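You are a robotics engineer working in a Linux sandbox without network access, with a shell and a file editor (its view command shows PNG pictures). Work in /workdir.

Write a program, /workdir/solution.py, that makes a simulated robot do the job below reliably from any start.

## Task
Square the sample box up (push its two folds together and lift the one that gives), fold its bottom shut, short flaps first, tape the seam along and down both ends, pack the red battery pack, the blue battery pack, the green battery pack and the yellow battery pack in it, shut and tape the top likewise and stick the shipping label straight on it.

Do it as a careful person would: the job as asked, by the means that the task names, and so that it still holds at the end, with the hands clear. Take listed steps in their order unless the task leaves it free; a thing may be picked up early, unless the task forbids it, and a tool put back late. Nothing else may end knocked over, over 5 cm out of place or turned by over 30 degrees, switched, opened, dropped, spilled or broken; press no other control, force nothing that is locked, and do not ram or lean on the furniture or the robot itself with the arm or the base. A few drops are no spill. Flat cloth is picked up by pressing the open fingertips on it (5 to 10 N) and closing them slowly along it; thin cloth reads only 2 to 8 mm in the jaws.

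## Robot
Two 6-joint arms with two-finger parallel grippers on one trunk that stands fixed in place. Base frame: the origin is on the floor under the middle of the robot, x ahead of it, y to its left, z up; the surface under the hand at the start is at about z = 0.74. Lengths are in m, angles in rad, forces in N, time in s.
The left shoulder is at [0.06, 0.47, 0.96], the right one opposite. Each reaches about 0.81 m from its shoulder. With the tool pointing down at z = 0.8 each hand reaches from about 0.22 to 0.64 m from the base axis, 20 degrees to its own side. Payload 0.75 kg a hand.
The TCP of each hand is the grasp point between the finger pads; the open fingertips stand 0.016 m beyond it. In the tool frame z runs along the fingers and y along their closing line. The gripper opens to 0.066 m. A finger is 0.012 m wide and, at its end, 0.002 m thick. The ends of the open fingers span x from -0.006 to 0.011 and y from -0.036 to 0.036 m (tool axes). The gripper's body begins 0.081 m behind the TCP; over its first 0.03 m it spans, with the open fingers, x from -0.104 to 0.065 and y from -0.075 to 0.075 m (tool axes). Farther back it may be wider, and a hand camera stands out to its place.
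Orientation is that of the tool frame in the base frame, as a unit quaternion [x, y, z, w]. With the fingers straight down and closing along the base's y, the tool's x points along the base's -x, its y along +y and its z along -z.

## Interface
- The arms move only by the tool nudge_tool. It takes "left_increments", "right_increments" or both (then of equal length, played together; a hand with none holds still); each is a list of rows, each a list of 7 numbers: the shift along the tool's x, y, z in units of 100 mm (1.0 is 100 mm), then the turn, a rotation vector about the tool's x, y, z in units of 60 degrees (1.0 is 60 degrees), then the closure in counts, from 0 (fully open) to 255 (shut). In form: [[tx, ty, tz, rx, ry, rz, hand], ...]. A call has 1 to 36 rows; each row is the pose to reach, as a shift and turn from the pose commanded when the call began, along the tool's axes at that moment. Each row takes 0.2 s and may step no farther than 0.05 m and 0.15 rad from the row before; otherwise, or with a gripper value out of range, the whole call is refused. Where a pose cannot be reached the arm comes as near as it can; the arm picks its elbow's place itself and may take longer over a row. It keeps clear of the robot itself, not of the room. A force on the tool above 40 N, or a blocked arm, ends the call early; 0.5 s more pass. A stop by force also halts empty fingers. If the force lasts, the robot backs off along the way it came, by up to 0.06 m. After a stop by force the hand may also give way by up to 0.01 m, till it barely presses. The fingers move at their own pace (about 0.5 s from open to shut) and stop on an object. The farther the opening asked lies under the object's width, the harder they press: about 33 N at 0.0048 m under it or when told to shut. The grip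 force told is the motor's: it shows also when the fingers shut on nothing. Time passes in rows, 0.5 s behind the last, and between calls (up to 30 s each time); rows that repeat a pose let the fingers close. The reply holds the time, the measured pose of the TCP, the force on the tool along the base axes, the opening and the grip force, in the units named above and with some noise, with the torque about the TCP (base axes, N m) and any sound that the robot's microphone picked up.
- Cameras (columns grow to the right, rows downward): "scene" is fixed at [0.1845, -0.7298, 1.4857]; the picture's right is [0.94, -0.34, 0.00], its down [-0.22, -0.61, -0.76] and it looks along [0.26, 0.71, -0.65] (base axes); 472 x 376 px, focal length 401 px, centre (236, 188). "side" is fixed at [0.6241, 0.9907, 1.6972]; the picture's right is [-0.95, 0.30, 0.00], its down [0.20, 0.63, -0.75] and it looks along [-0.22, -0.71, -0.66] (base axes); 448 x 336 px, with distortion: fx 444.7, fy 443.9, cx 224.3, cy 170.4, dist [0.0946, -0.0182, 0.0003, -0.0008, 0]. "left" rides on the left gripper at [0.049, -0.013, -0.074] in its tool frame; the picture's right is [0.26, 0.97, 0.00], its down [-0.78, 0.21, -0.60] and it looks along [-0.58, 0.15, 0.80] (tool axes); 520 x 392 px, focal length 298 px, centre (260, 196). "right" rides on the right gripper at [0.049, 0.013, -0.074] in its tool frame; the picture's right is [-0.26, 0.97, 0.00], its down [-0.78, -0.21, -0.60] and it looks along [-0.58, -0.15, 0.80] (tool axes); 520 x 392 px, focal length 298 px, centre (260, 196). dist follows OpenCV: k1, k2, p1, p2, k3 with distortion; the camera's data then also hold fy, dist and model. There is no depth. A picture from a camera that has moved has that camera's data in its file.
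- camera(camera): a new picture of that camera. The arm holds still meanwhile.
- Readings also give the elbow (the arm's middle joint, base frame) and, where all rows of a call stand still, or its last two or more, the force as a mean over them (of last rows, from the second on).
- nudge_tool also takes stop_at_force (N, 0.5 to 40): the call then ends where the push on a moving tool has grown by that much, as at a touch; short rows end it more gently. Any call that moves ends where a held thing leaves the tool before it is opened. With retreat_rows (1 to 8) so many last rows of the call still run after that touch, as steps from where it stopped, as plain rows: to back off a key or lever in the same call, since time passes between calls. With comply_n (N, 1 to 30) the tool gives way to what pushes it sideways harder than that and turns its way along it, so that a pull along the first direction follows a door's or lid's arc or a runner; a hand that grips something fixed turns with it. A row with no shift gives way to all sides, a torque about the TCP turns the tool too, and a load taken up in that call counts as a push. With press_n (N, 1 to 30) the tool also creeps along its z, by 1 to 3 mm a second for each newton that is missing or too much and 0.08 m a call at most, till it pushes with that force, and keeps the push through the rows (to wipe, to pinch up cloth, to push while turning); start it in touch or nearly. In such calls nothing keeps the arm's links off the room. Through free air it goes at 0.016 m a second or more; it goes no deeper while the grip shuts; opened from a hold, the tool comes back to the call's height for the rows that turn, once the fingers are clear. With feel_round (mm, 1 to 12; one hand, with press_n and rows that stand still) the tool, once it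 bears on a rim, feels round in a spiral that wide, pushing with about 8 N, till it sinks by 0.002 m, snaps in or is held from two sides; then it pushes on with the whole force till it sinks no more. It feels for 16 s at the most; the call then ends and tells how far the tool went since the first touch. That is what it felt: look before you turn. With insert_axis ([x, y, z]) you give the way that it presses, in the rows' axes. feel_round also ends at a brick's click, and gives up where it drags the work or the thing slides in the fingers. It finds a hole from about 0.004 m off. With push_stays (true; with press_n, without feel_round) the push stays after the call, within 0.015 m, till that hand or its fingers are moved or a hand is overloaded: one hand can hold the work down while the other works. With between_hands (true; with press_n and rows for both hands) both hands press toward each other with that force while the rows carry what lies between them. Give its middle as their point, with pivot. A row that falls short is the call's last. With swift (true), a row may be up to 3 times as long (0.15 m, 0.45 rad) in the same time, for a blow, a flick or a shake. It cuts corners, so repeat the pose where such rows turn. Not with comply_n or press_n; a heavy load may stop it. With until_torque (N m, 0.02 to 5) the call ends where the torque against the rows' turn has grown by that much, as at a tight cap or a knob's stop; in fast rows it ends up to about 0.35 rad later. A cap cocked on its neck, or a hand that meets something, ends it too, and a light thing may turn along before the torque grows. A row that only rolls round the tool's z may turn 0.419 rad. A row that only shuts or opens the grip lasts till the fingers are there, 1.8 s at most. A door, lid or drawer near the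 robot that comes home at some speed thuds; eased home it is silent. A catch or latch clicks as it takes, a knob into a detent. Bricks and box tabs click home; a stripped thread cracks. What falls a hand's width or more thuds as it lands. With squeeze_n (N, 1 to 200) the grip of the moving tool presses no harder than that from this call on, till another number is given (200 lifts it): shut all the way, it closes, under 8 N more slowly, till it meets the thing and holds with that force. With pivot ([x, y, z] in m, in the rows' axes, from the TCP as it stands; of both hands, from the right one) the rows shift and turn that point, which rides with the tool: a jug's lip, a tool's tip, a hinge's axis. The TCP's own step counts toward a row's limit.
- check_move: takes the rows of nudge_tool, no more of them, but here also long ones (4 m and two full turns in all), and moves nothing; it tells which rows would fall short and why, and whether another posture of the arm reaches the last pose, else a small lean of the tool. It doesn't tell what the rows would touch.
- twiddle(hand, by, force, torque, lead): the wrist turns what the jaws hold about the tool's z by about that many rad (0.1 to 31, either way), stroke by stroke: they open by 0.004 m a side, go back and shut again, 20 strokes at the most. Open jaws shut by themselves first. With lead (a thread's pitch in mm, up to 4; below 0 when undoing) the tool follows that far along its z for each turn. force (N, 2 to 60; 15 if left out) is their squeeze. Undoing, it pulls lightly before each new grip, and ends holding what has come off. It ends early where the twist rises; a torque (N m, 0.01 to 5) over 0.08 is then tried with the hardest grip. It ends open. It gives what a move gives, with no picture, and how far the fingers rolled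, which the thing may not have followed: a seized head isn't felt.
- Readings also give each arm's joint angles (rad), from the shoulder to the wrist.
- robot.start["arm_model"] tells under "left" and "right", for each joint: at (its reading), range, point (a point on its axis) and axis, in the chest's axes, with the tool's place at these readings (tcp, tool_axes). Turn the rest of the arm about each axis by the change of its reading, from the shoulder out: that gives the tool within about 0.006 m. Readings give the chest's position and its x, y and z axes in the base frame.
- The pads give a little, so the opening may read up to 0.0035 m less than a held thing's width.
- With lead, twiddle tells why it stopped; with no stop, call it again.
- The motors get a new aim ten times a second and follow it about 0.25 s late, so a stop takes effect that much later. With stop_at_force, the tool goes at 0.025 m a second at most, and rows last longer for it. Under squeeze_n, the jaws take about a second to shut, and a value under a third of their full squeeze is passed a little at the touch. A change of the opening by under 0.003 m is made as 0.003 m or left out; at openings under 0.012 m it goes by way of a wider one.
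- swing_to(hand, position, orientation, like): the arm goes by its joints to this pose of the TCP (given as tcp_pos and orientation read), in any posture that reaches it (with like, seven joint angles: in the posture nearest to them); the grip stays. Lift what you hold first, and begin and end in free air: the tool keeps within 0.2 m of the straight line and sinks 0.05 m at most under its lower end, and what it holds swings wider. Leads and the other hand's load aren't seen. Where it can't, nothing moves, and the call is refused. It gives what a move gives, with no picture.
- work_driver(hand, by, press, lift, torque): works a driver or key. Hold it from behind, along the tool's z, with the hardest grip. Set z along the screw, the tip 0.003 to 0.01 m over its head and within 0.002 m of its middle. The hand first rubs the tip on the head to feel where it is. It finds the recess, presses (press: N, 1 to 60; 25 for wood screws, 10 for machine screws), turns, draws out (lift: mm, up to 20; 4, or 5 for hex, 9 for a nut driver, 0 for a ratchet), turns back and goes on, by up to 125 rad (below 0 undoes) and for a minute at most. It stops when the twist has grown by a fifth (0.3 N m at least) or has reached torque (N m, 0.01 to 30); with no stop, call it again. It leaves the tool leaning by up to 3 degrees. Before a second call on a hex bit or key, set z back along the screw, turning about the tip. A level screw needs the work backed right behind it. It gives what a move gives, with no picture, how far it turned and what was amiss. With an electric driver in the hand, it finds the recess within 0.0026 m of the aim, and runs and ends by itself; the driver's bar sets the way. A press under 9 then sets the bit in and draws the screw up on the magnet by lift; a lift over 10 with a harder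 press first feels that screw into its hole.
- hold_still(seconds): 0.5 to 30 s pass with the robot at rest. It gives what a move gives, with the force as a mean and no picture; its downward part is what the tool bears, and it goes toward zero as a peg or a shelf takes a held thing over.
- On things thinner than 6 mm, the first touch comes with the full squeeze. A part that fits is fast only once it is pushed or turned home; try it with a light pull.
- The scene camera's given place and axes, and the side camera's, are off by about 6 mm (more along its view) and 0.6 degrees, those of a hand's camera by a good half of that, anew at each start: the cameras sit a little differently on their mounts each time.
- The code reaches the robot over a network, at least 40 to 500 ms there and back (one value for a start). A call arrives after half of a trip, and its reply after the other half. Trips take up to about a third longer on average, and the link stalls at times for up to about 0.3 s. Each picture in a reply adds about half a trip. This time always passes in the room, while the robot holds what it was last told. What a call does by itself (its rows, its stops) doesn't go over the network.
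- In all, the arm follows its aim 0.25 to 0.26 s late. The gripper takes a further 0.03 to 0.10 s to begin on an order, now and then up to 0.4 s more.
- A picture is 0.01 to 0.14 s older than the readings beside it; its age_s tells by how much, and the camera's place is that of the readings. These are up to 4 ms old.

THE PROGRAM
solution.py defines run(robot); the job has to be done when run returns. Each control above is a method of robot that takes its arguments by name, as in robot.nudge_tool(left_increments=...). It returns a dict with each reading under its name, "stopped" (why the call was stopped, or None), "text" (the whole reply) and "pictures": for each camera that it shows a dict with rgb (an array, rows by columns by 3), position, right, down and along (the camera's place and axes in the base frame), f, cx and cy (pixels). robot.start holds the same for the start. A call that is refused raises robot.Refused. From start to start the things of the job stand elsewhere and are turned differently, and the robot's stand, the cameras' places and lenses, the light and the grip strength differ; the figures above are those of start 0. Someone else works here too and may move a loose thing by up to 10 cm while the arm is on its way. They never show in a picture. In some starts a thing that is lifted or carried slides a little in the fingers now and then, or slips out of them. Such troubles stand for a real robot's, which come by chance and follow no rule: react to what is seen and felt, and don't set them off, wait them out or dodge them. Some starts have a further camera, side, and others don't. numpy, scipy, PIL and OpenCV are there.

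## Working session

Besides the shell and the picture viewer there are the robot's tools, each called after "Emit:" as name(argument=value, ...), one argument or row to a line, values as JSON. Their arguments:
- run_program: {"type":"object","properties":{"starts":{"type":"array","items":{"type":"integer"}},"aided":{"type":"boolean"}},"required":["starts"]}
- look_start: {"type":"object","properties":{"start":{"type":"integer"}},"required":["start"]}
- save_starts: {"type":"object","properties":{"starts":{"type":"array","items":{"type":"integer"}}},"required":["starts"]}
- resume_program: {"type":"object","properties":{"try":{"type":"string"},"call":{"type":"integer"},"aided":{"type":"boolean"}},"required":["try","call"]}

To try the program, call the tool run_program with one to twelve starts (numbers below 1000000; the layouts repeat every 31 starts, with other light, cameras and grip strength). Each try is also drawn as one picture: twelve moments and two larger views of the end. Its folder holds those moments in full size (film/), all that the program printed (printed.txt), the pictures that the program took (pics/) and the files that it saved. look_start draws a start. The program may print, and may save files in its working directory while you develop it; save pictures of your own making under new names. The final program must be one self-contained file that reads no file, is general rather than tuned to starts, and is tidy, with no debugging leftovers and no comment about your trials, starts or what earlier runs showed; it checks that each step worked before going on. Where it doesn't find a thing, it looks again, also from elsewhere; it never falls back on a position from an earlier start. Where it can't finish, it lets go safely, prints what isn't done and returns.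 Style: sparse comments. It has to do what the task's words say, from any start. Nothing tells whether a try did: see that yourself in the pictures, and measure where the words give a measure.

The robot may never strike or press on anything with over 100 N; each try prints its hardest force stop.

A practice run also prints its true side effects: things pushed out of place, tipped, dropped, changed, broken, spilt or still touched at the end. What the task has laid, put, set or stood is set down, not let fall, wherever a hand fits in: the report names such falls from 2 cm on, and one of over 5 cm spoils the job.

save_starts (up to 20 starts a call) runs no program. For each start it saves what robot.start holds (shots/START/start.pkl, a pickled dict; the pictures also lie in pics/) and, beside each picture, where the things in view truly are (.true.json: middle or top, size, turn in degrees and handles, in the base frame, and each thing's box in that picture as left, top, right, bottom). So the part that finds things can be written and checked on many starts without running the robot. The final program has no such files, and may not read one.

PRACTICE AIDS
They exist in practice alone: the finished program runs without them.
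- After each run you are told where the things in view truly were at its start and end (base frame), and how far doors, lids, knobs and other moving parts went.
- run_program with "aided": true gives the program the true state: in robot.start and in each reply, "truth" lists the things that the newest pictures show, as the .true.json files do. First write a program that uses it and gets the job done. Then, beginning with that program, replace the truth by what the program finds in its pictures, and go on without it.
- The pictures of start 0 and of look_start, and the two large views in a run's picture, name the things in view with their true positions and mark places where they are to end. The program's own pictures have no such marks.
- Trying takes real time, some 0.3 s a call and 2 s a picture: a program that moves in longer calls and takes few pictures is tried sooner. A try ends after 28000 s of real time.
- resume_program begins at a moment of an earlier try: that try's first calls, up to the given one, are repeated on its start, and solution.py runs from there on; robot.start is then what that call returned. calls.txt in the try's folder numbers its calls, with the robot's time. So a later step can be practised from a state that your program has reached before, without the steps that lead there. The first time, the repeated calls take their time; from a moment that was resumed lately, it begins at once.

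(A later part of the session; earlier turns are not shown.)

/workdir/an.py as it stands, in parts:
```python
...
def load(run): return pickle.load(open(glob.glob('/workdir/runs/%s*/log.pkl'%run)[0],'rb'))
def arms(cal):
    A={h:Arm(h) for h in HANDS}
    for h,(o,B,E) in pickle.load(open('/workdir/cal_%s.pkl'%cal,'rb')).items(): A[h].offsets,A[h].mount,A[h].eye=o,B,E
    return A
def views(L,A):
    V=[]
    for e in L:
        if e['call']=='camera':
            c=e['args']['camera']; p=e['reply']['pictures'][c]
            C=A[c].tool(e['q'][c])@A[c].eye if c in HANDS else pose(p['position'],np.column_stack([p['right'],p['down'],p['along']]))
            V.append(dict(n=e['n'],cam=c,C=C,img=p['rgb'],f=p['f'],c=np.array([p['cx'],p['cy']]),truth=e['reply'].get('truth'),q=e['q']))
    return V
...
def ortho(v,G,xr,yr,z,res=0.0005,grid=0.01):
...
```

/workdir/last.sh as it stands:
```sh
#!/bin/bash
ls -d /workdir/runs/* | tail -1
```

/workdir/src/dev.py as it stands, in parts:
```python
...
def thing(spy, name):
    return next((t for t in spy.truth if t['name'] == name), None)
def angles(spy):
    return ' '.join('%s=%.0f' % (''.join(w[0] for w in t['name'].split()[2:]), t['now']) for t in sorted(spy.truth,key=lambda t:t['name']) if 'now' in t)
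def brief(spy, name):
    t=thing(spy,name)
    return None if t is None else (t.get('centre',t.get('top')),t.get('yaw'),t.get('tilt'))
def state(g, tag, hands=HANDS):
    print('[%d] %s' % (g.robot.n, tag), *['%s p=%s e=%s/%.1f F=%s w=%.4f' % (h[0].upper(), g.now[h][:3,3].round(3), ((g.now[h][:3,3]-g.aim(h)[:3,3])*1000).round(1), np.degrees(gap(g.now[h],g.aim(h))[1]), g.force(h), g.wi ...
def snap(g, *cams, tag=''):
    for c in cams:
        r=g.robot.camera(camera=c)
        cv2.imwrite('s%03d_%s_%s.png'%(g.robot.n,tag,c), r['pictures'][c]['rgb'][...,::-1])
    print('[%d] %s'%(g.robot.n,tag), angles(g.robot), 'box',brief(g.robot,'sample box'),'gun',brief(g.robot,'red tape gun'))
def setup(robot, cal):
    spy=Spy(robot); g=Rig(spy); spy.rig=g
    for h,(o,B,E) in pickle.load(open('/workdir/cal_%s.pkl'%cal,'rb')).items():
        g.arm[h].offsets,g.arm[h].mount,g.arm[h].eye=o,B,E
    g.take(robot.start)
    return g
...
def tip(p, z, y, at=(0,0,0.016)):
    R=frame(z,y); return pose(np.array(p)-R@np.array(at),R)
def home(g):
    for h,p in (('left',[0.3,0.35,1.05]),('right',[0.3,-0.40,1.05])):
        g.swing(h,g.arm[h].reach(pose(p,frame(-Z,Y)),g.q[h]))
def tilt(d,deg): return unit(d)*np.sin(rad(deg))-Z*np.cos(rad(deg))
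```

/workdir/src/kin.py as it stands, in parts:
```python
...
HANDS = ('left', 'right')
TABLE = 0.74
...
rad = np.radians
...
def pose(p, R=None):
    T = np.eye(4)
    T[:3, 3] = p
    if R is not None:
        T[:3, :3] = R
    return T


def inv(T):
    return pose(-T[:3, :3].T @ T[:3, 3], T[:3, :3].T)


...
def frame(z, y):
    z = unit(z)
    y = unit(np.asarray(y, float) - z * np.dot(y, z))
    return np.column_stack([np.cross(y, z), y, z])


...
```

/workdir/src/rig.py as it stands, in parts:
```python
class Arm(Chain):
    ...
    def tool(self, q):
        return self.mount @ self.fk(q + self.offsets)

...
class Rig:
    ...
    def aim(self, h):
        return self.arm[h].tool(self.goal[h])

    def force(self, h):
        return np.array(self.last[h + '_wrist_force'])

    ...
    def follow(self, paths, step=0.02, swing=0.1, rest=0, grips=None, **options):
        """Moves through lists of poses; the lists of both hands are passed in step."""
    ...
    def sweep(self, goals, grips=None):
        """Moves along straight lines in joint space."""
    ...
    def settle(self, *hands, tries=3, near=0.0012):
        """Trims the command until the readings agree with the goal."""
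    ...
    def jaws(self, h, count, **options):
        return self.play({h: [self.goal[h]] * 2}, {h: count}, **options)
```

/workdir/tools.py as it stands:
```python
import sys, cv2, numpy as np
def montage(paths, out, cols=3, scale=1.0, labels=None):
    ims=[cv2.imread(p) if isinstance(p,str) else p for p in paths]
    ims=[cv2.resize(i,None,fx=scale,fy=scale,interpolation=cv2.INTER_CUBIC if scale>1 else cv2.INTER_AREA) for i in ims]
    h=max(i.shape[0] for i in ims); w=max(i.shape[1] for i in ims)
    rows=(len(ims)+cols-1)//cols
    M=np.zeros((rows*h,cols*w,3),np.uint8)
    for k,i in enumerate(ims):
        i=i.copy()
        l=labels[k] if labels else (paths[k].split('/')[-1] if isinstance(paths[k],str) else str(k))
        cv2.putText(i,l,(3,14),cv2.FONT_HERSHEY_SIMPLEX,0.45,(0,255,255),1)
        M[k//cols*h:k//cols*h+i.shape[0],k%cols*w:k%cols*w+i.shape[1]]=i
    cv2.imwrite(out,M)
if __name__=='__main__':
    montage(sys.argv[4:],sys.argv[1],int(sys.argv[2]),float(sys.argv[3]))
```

View /workdir/v/a.png

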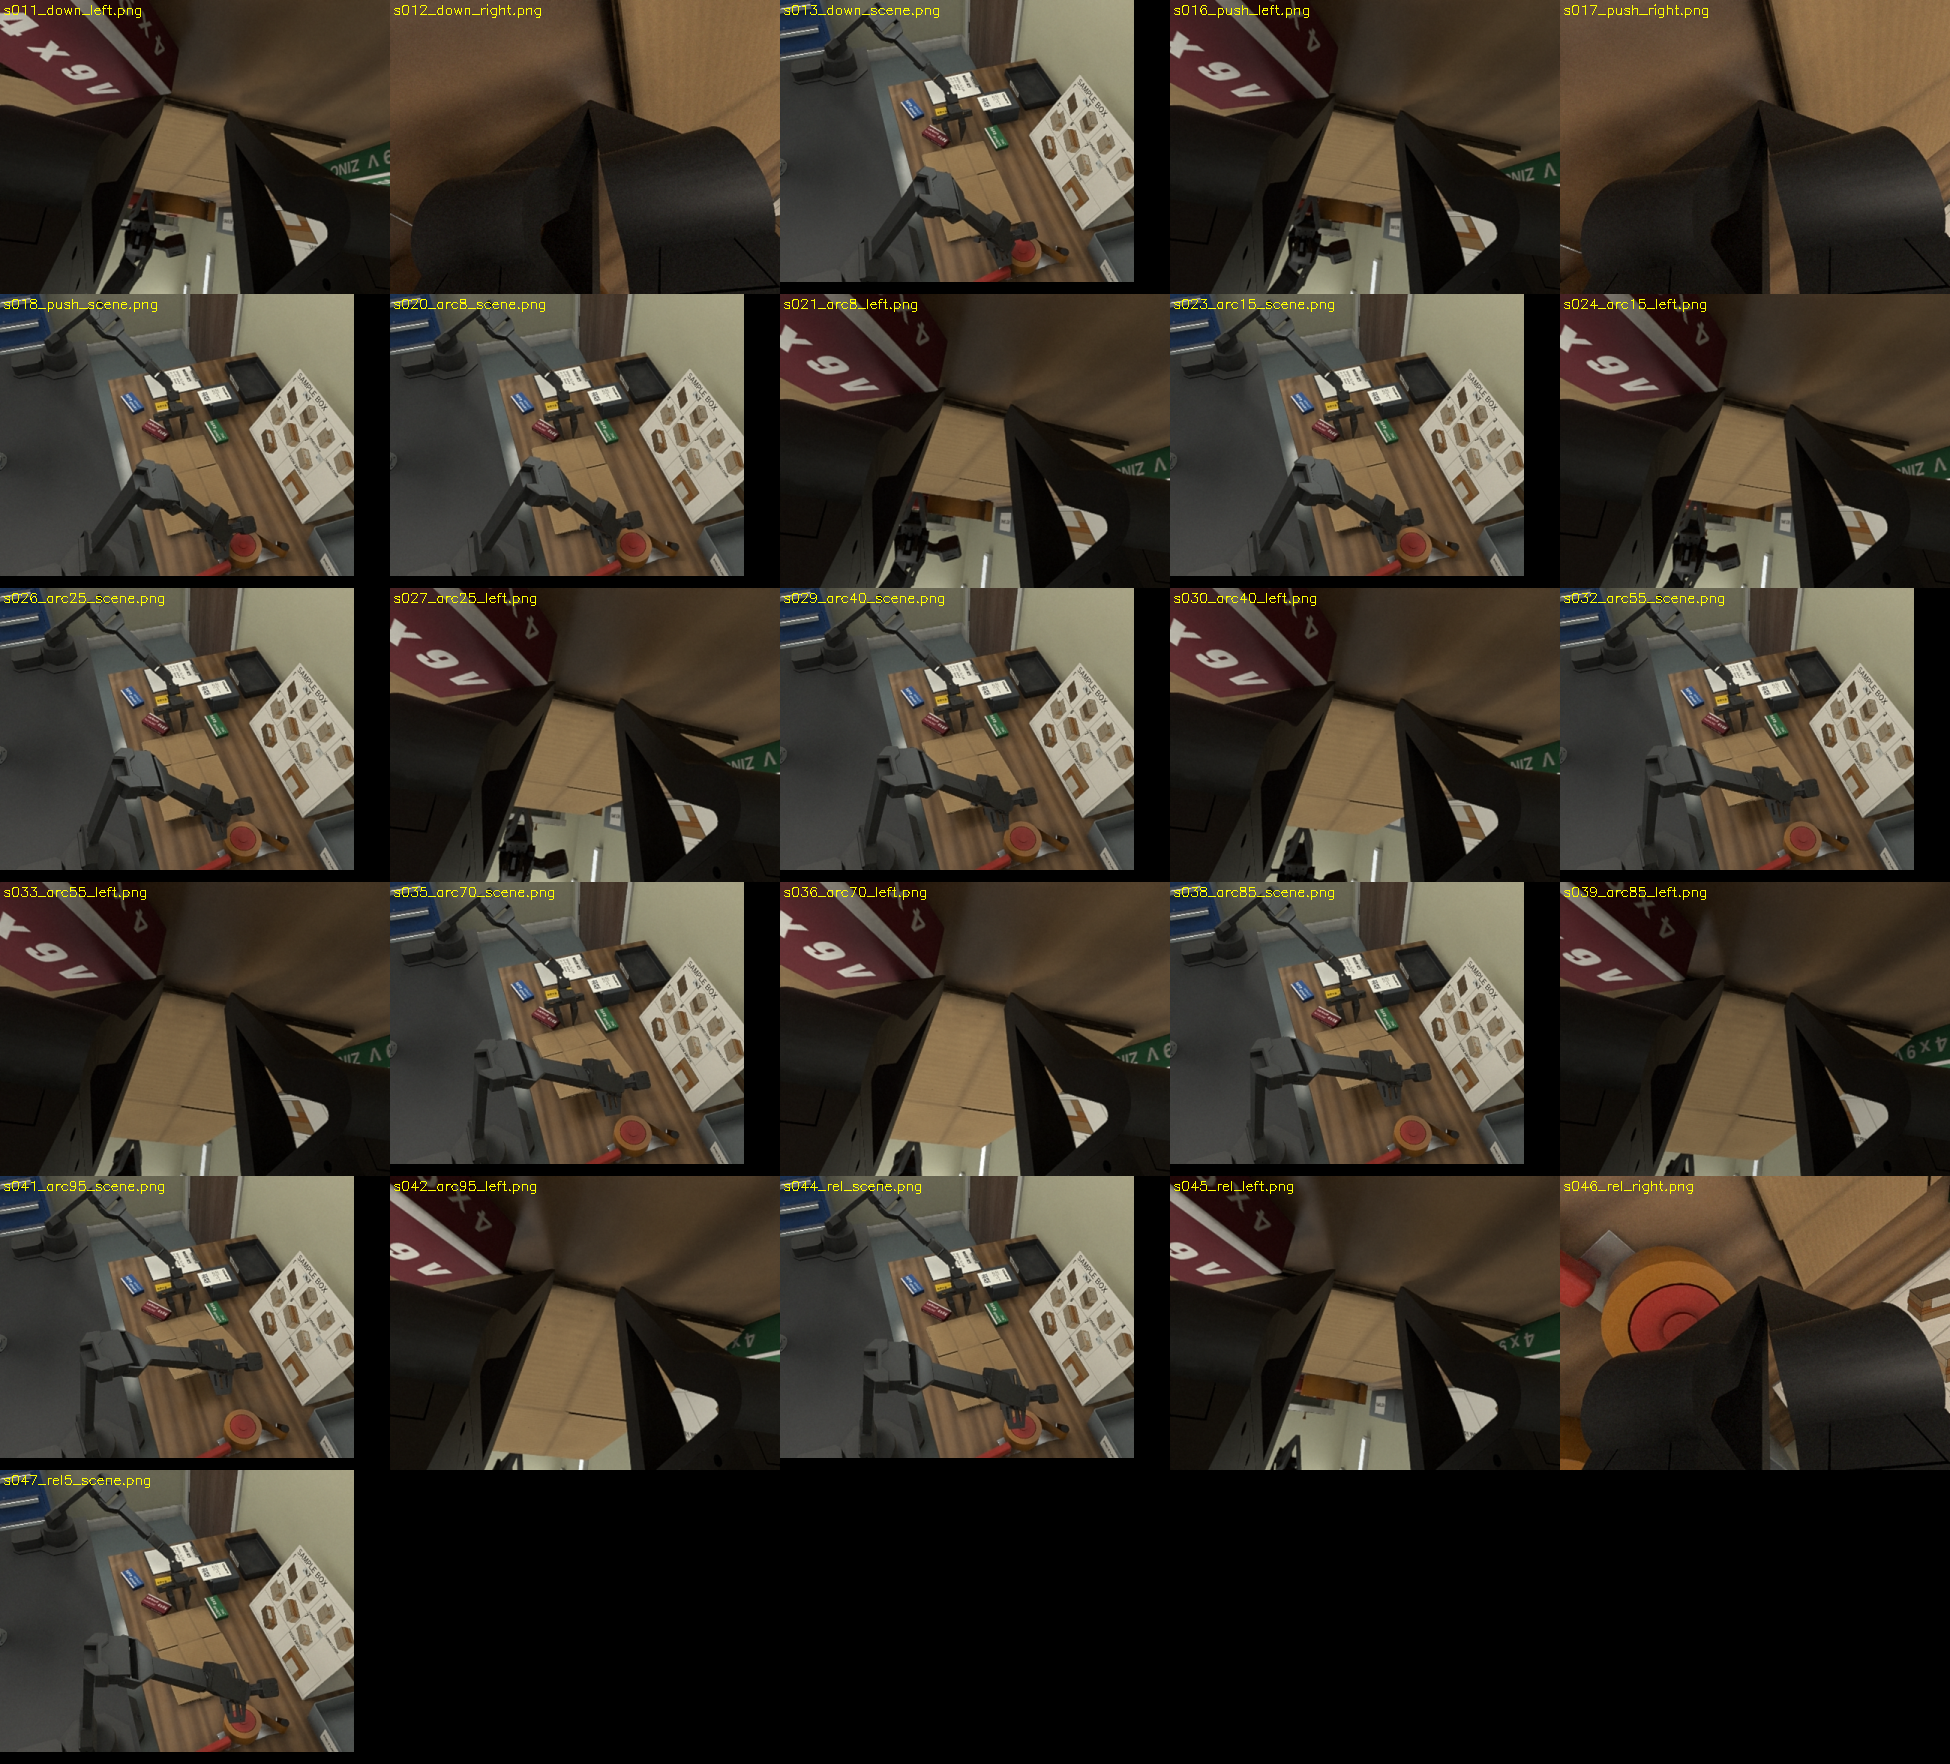

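```bash
cd /workdir && cat >> src/dev.py <<'EOF'
def viewpose(g,h,eye,at,down):
    return pose(eye,frame(np.array(at,float)-eye,down))@inv(g.arm[h].eye)
def touch(g,h,d=0.02,limit=3.0):
    T=g.aim(h); f0=g.force(h)[2]
    for k in range(1,int(d/0.002)+1):
        g.follow({h:pose(T[:3,3]-Z*0.002*k,T[:3,:3])})
        if g.force(h)[2]-f0>limit: break
    state(g,'touched',[h])
EOF
cat > src/e4.py <<'EOF'
def main(robot):
    g=setup(robot,8); home(g)
    P=np.array([0.36,-0.10,0.90])
    g.sweep({'right':pose(P,frame(-Z,Y)),'left':viewpose(g,'left',np.array([0.36,0.2,0.98]),P+[0,0,0.08],Z)}); g.settle(*HANDS)
    snap(g,'left',tag='a')
    g.sweep({'right':pose(P,frame(-Z,X))}); g.settle(*HANDS); snap(g,'left',tag='b')
    g.jaws('right',255); snap(g,'left',tag='c')
    g.sweep({'right':pose(P,frame(-Z,Y))}); g.settle(*HANDS); snap(g,'left',tag='d')
EOF
cat src/kin.py src/rig.py src/dev.py src/e4.py > solution.py
```

```text
(no output)
```

Emit:
run_program(
  starts=[8],
  aided=true,
)

```text
start 8: the program ran to its end; ended at 24 s after 17 calls; force stops 0; side effects: none; picture: runs/007_start8/film.png
truly, at the start (base frame, m): sample box middle [0.405, -0.115, 0.742], turned -90.0 degrees; battery pack middle [0.359, 0.061, 0.75], turned -55.0 degrees; sample box inside top [0.365, -0.115, 0.818], turned -90.0 degrees; battery pack middle [0.302, 0.235, 0.75], turned 106.0 degrees; battery pack middle [0.575, -0.011, 0.75], turned 95.0 degrees; battery pack middle [0.441, 0.173, 0.75], turned 178.0 degrees; shipping label middle [0.61, 0.12, 0.815], turned -90.0 degrees; sample box left bottom flap middle [0.325, -0.08, 0.748], turned to 0.0 degrees (shut 90.0, open 0.0); sample box front bottom flap middle [0.321, -0.115, 0.742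], turned to 0.0 degrees (shut 90.0, open 0.0); clipboard middle [0.5, 0.325, 0.746], turned -88.0 degrees; sample box left wall middle [0.405, -0.08, 0.748], turned to 2.0 degrees (shut 90.0, open 0.0); sample box back bottom flap middle [0.321, -0.265, 0.751], turned to 0.0 degrees (shut 90.0, open 0.0); sample box left top flap middle [0.485, -0.08, 0.748], turned to 0.0 degrees (shut 90.0, open 0.0); sample box front top flap middle [0.489, -0.115, 0.742], turned to 0.0 degrees (shut 90.0, open 0.0); sample box back wall middle [0.405, -0.265, 0.751], turned to 178.0 degrees (shut 90.0, open 0.0); label feeder middle [0.636, 0.12, 0.777], turned -90.0 degrees
truly, at the end (base frame, m): sample box middle [0.405, -0.115, 0.742], turned -90.0 degrees; battery pack middle [0.359, 0.061, 0.75], turned -55.0 degrees; sample box inside top [0.365, -0.115, 0.818], turned -90.0 degrees; battery pack middle [0.302, 0.235, 0.75], turned 106.0 degrees; battery pack middle [0.575, -0.011, 0.75], turned 95.0 degrees; battery pack middle [0.441, 0.173, 0.75], turned 178.0 degrees; shipping label middle [0.61, 0.12, 0.815], turned -90.0 degrees; sample box left bottom flap middle [0.325, -0.08, 0.748], turned to 0.0 degrees (shut 90.0, open 0.0); sample box left wall middle [0.405, -0.08, 0.748], turned to 2.0 degrees (shut 90.0, open 0.0); sample box front bottom flap middle [0.321, -0.115, 0.742], turned to 0.0 degrees (shut 90.0, open 0.0); sample box left top flap middle [0.485, -0.08, 0.748], turned to 0.0 degrees (shut 90.0, open 0.0); sample box front top flap middle [0.489, -0.115, 0.742], turned to 0.0 degrees (shut 90.0, open 0.0); sample box back bottom flap middle [0.321, -0.265, 0.751], turned to 0.0 degrees (shut 90.0, open 0.0); sample box back wall middle [0.405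, -0.265, 0.751], turned to 178.0 degrees (shut 90.0, open 0.0); sample box back top flap middle [0.489, -0.265, 0.751], turned to 0.0 degrees (shut 90.0, open 0.0); label feeder middle [0.636, 0.12, 0.777], turned -90.0 degrees
truly, parts that move: sample box left bottom flap turns from 90 (shut) to 0 (open) degrees: 0 at the start, 0 to 0 on the way, 0 at the end; sample box front bottom flap turns from 90 (shut) to 0 (open) degrees: 0 at the start, 0 to 0 on the way, 0 at the end; sample box left wall turns from 90 (shut) to 0 (open) degrees: 2 at the start, 2 to 2 on the way, 2 at the end; sample box back bottom flap turns from 90 (shut) to 0 (open) degrees: 0 at the start, 0 to 0 on the way, 0 at the end; sample box left top flap turns from 90 (shut) to 0 (open) degrees: 0 at the start, 0 to 0 on the way, 0 at the end; sample box front top flap turns from 90 (shut) to 0 (open) degrees: 0 at the start, 0 to 0 on the way, 0 at the end; sample box back wall turns from 90 (shut) to 0 (open) degrees: 178 at the start, 178 to 178 on the way, 178 at the end; sample box back top flap turns from 90 (shut) to 0 (open) degrees: 0 at the start, 0 to 0 on the way, 0 at the end
[7] a bbf=0 btf=0 bw=178 fbf=0 ftf=0 lbf=0 ltf=0 lw=2 box None gun None
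[10] b bbf=0 btf=0 bw=178 fbf=0 ftf=0 lbf=0 ltf=0 lw=2 box None gun None
[12] c bbf=0 btf=0 bw=178 fbf=0 ftf=0 lbf=0 ltf=0 lw=2 box None gun None
[17] d bbf=0 btf=0 bw=178 fbf=0 ftf=0 lbf=0 ltf=0 lw=2 box None gun None
```

```bash
cd /workdir && python3 - <<'EOF'
exec(open('an.py').read())
A=arms(8);V=views(load('007'),A)
out=[]
for v,k in zip(V,'abba'):
    T=A['right'].tool(v['q']['right'])
    R=np.column_stack([X,-Z,Y]) if k=='a' else np.column_stack([Y,-Z,-X])
    z=0 if k=='b' else (0.035 if v is V[0] else 0.004)
    out.append(ortho(v,T@pose([0,0,0],R),(-.12,.12),(-.03,.2),z))
montage(out,'v/a.png',4,1)
EOF
```

```text
(no output)
```

View /workdir/v/a.png

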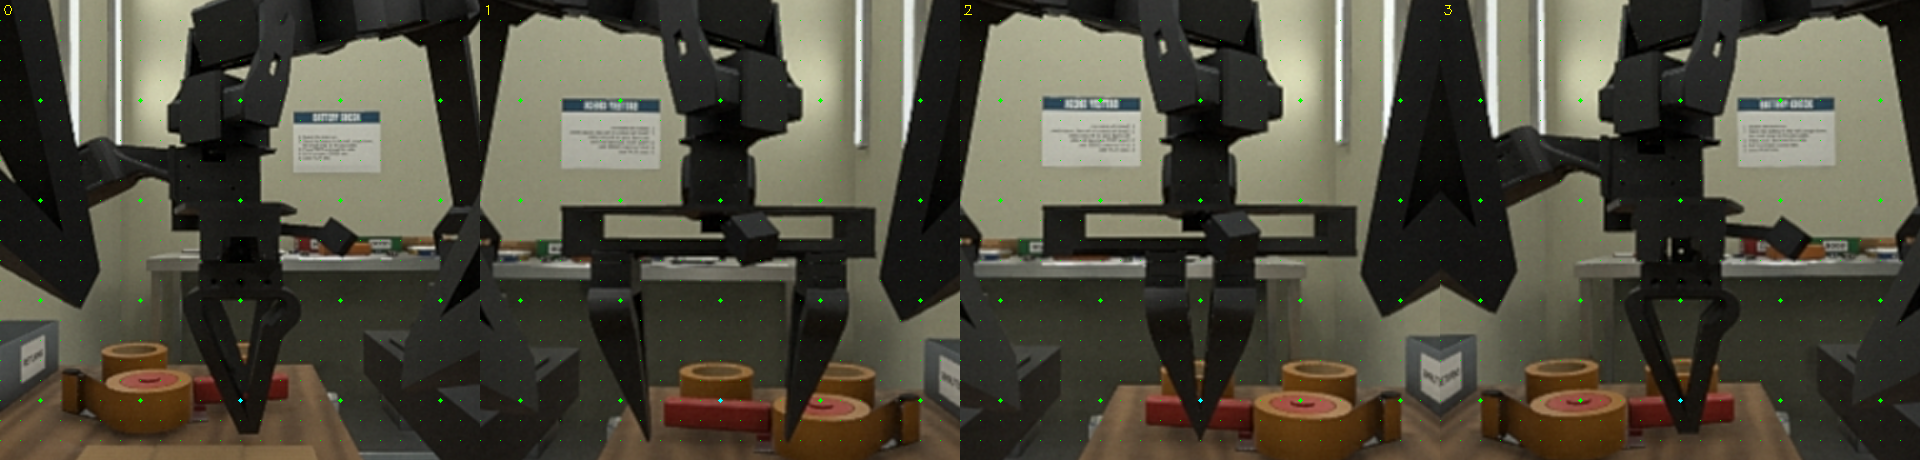

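```bash
cd /workdir && cat > src/e5.py <<'EOF'
def boxpose(g):
    t=thing(g.robot,'sample box inside'); a=rad(t['yaw']); s=np.array([np.cos(a),np.sin(a),0]); u=np.cross(Z,s)
    c=np.array(t['top'])+0.04*u; c[2]=TABLE
    return c,s,u
def main(robot):
    g=setup(robot,0); home(g)
    c,s,u=boxpose(g)
    p=c+s*0.075
    g.sweep({'right':tip(p+Z*0.06,-Z,s)}); g.follow({'right':tip(p+Z*0.02,-Z,s)}); g.settle('right')
    g.follow({'right':tip(p+Z*0.007,-Z,s)},step=0.005); state(g,'press',['right'])
    g.follow({'right':tip(p+Z*0.007-s*0.06,-Z,s)},step=0.01); state(g,'drag',['right'])
    g.follow({'right':tip(p+Z*0.08-s*0.06,-Z,s)}); snap(g,'right',tag='dragged')
    for name,aL,aR,hL,hR,who in (('vertR',22,22,0.001,0.002,'right'),('vertL',22,22,0.001,0.002,'left'),('pokeR',35,35,0.003,0.008,'right'),('pokeL',35,35,0.003,0.008,'left')):
        c,s,u=boxpose(g); print('==',name,c)
        def L(d,z): return tip(c+s*(d-0.11)+Z*z,tilt(s,aL),s,(0.004,0.002,0.016))
        def R(d,z): return tip(c+s*(0.26-d)+Z*z,tilt(-s,aR),s,(0.004,-0.002,0.016))
        g.sweep({'left':L(-0.015,0.08),'right':R(-0.015,0.08)},{'left':255,'right':255})
        g.follow({'left':L(-0.015,0.012),'right':R(-0.015,0.012)}); g.settle(*HANDS)
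        g.follow({'left':L(-0.012,hL),'right':R(-0.012,hR)},step=0.004); g.settle(*HANDS); state(g,'down')
        g.follow({'left':L(0.02,hL),'right':R(0.02,hR)},step=0.004); state(g,'push'); print(angles(g.robot))
        snap(g,'left','right',tag=name)
        for z in (0.015,0.03,0.05):
            g.follow({'left':L(0.02,hL+z*(who=='left')),'right':R(0.02,hR+z*(who=='right'))},step=0.004); state(g,'lift'); print(angles(g.robot),brief(g.robot,'sample box'))
        snap(g,'scene',tag=name)
        if thing(g.robot,'sample box left wall')['now']>4: break
        g.follow({'left':L(0.01,hL),'right':R(0.01,hR)},step=0.005)
        g.follow({'left':[L(-0.015,hL),L(-0.015,0.08)],'right':[R(-0.015,hR),R(-0.015,0.08)]},step=0.01)
EOF
cat src/kin.py src/rig.py src/dev.py src/e5.py > solution.py
```

```text
(no output)
```

Emit:
run_program(
  starts=[0],
  aided=true,
)

```text
start 0: the program ran to its end; ended at 23 s after 11 calls; force stops 0; side effects: none; picture: runs/008_start0/film.png
truly, at the start (base frame, m): sample box middle [0.406, -0.097, 0.742], turned -71.0 degrees; battery pack middle [0.334, 0.134, 0.75], turned 167.0 degrees; sample box inside top [0.368, -0.11, 0.818], turned -71.0 degrees; battery pack middle [0.301, 0.311, 0.75], turned -67.0 degrees; battery pack middle [0.473, 0.112, 0.75], turned 18.0 degrees; battery pack middle [0.46, 0.237, 0.75], turned 10.0 degrees; shipping label middle [0.607, 0.198, 0.815], turned -85.0 degrees; sample box left bottom flap middle [0.319, -0.09, 0.748], turned to 0.0 degrees (shut 90.0, open 0.0); sample box front bottom flap middle [0.327, -0.124, 0.742], turned to 0.0 degrees (shut 90.0, open 0.0); sample box left wall middle [0.395, -0.064, 0.748], turned to 2.0 degrees (shut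 90.0, open 0.0); sample box left top flap middle [0.47, -0.038, 0.748], turned to 0.0 degrees (shut 90.0, open 0.0); clipboard middle [0.5, 0.375, 0.746], turned -88.0 degrees; sample box back bottom flap middle [0.375, -0.266, 0.751], turned to 0.0 degrees (shut 90.0, open 0.0); sample box front top flap middle [0.485, -0.07, 0.742], turned to 0.0 degrees (shut 90.0, open 0.0); sample box back wall middle [0.454, -0.239, 0.751], turned to 178.0 degrees (shut 90.0, open 0.0); label feeder middle [0.633, 0.2, 0.777], turned -85.0 degrees
truly, at the end (base frame, m): sample box middle [0.402, -0.041, 0.742], turned -72.0 degrees; battery pack middle [0.334, 0.134, 0.75], turned 167.0 degrees; sample box inside top [0.364, -0.054, 0.818], turned -72.0 degrees; battery pack middle [0.301, 0.311, 0.75], turned -67.0 degrees; battery pack middle [0.471, 0.121, 0.75], turned 18.0 degrees; battery pack middle [0.46, 0.237, 0.75], turned 10.0 degrees; shipping label middle [0.607, 0.198, 0.815], turned -85.0 degrees; sample box back wall middle [0.449, -0.184, 0.751], turned to 178.0 degrees (shut 90.0, open 0.0); sample box front bottom flap middle [0.322, -0.068, 0.742], turned to 0.1 degrees (shut 90.0, open 0.0); sample box left wall middle [0.391, -0.008, 0.748], turned to 2.0 degrees (shut 90.0, open 0.0); sample box back bottom flap middle [0.369, -0.21, 0.751], turned to 0.0 degrees (shut 90.0, open 0.0); sample box left bottom flap middle [0.315, -0.033, 0.748], turned to 0.0 degrees (shut 90.0, open 0.0); sample box front top flap middle [0.481, -0.015, 0.742], turned to 0.1 degrees (shut 90.0, open 0.0); sample box back top flap middle [0.528, -0.157, 0.751], turned to 0.0 degrees (shut 90.0, open 0.0); sample box left top flap middle [0.467, 0.017, 0.748], turned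 to -0.1 degrees (shut 90.0, open 0.0); red tape gun middle [0.44, -0.45, 0.769], turned 6.0 degrees
truly, parts that move: sample box left bottom flap turns from 90 (shut) to 0 (open) degrees: 0 at the start, 0 to 0 on the way, 0 at the end; sample box front bottom flap turns from 90 (shut) to 0 (open) degrees: 0 at the start, 0 to 0.1 on the way, 0.1 at the end; sample box left wall turns from 90 (shut) to 0 (open) degrees: 2 at the start, 2 to 2 on the way, 2 at the end; sample box left top flap turns from 90 (shut) to 0 (open) degrees: 0 at the start, -0.1 to 0 on the way, -0.1 at the end; sample box back bottom flap turns from 90 (shut) to 0 (open) degrees: 0 at the start, 0 to 0 on the way, 0 at the end; sample box front top flap turns from 90 (shut) to 0 (open) degrees: 0 at the start, 0 to 0.1 on the way, 0.1 at the end; sample box back wall turns from 90 (shut) to 0 (open) degrees: 178 at the start, 178 to 178 on the way, 178 at the end; sample box back top flap turns from 90 (shut) to 0 (open) degrees: 0 at the start, 0 to 0 on the way, 0 at the end
[8] press R p=[ 0.428 -0.166  0.772] e=[-2.2  1.6  8.7]/0.2 F=[-8.  -5.9 17.5] w=0.0660
[9] drag R p=[ 0.424 -0.115  0.771] e=[13.6 -3.3  8.4]/1.7 F=[ 0.2 -5.5  9.5] w=0.0660
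[11] dragged bbf=0 btf=0 bw=178 fbf=0 ftf=0 lbf=0 ltf=-0 lw=2 box ([0.402, -0.041, 0.742], -72.0, 0) gun ([0.44, -0.45, 0.769], 6.0, 0)
== vertR [ 0.402  -0.0416  0.74  ]
Traceback (most recent call last):
  File "solution.py", line 280, in run
    try: main(robot)
         ~~~~^^^^^^^
  File "solution.py", line 313, in main
    g.sweep({'left':L(-0.015,0.08),'right':R(-0.015,0.08)},{'left':255,'right':255})
    ~~~~~~~^^^^^^^^^^^^^^^^^^^^^^^^^^^^^^^^^^^^^^^^^^^^^^^^^^^^^^^^^^^^^^^^^^^^^^^^^
  File "solution.py", line 219, in sweep
    goals = {h: q if np.ndim(q) == 1 else self.track(h, [q])[0] for h, q in goals.items()}
                                          ~~~~~~~~~~^^^^^^^^
  File "solution.py", line 202, in track
    raise Trouble('the %s hand cannot reach %s %s' % (h, T[:3, 3].round(3), q))
<run_path>.Trouble: the right hand cannot reach [ 0.486 -0.312  0.834] [ 0.2066  0.5532  1.6177  0.4108  1.0567 -3.5072]
```

```bash
cd /workdir && D=$(./last.sh); head -c 2500 $D/printed.txt; python3 tools.py v/a.png 4 0.9 $D/s0*.png
```

```text
[8] press R p=[ 0.428 -0.166  0.772] e=[-2.2  1.6  8.7]/0.2 F=[-8.  -5.9 17.5] w=0.0660
[9] drag R p=[ 0.424 -0.115  0.771] e=[13.6 -3.3  8.4]/1.7 F=[ 0.2 -5.5  9.5] w=0.0660
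[11] dragged bbf=0 btf=0 bw=178 fbf=0 ftf=0 lbf=0 ltf=-0 lw=2 box ([0.402, -0.041, 0.742], -72.0, 0) gun ([0.44, -0.45, 0.769], 6.0, 0)
== vertR [ 0.402  -0.0416  0.74  ]
Traceback (most recent call last):
  File "solution.py", line 280, in run
    try: main(robot)
         ~~~~^^^^^^^
  File "solution.py", line 313, in main
    g.sweep({'left':L(-0.015,0.08),'right':R(-0.015,0.08)},{'left':255,'right':255})
    ~~~~~~~^^^^^^^^^^^^^^^^^^^^^^^^^^^^^^^^^^^^^^^^^^^^^^^^^^^^^^^^^^^^^^^^^^^^^^^^^
  File "solution.py", line 219, in sweep
    goals = {h: q if np.ndim(q) == 1 else self.track(h, [q])[0] for h, q in goals.items()}
                                          ~~~~~~~~~~^^^^^^^^
  File "solution.py", line 202, in track
    raise Trouble('the %s hand cannot reach %s %s' % (h, T[:3, 3].round(3), q))
<run_path>.Trouble: the right hand cannot reach [ 0.486 -0.312  0.834] [ 0.2066  0.5532  1.6177  0.4108  1.0567 -3.5072]
```

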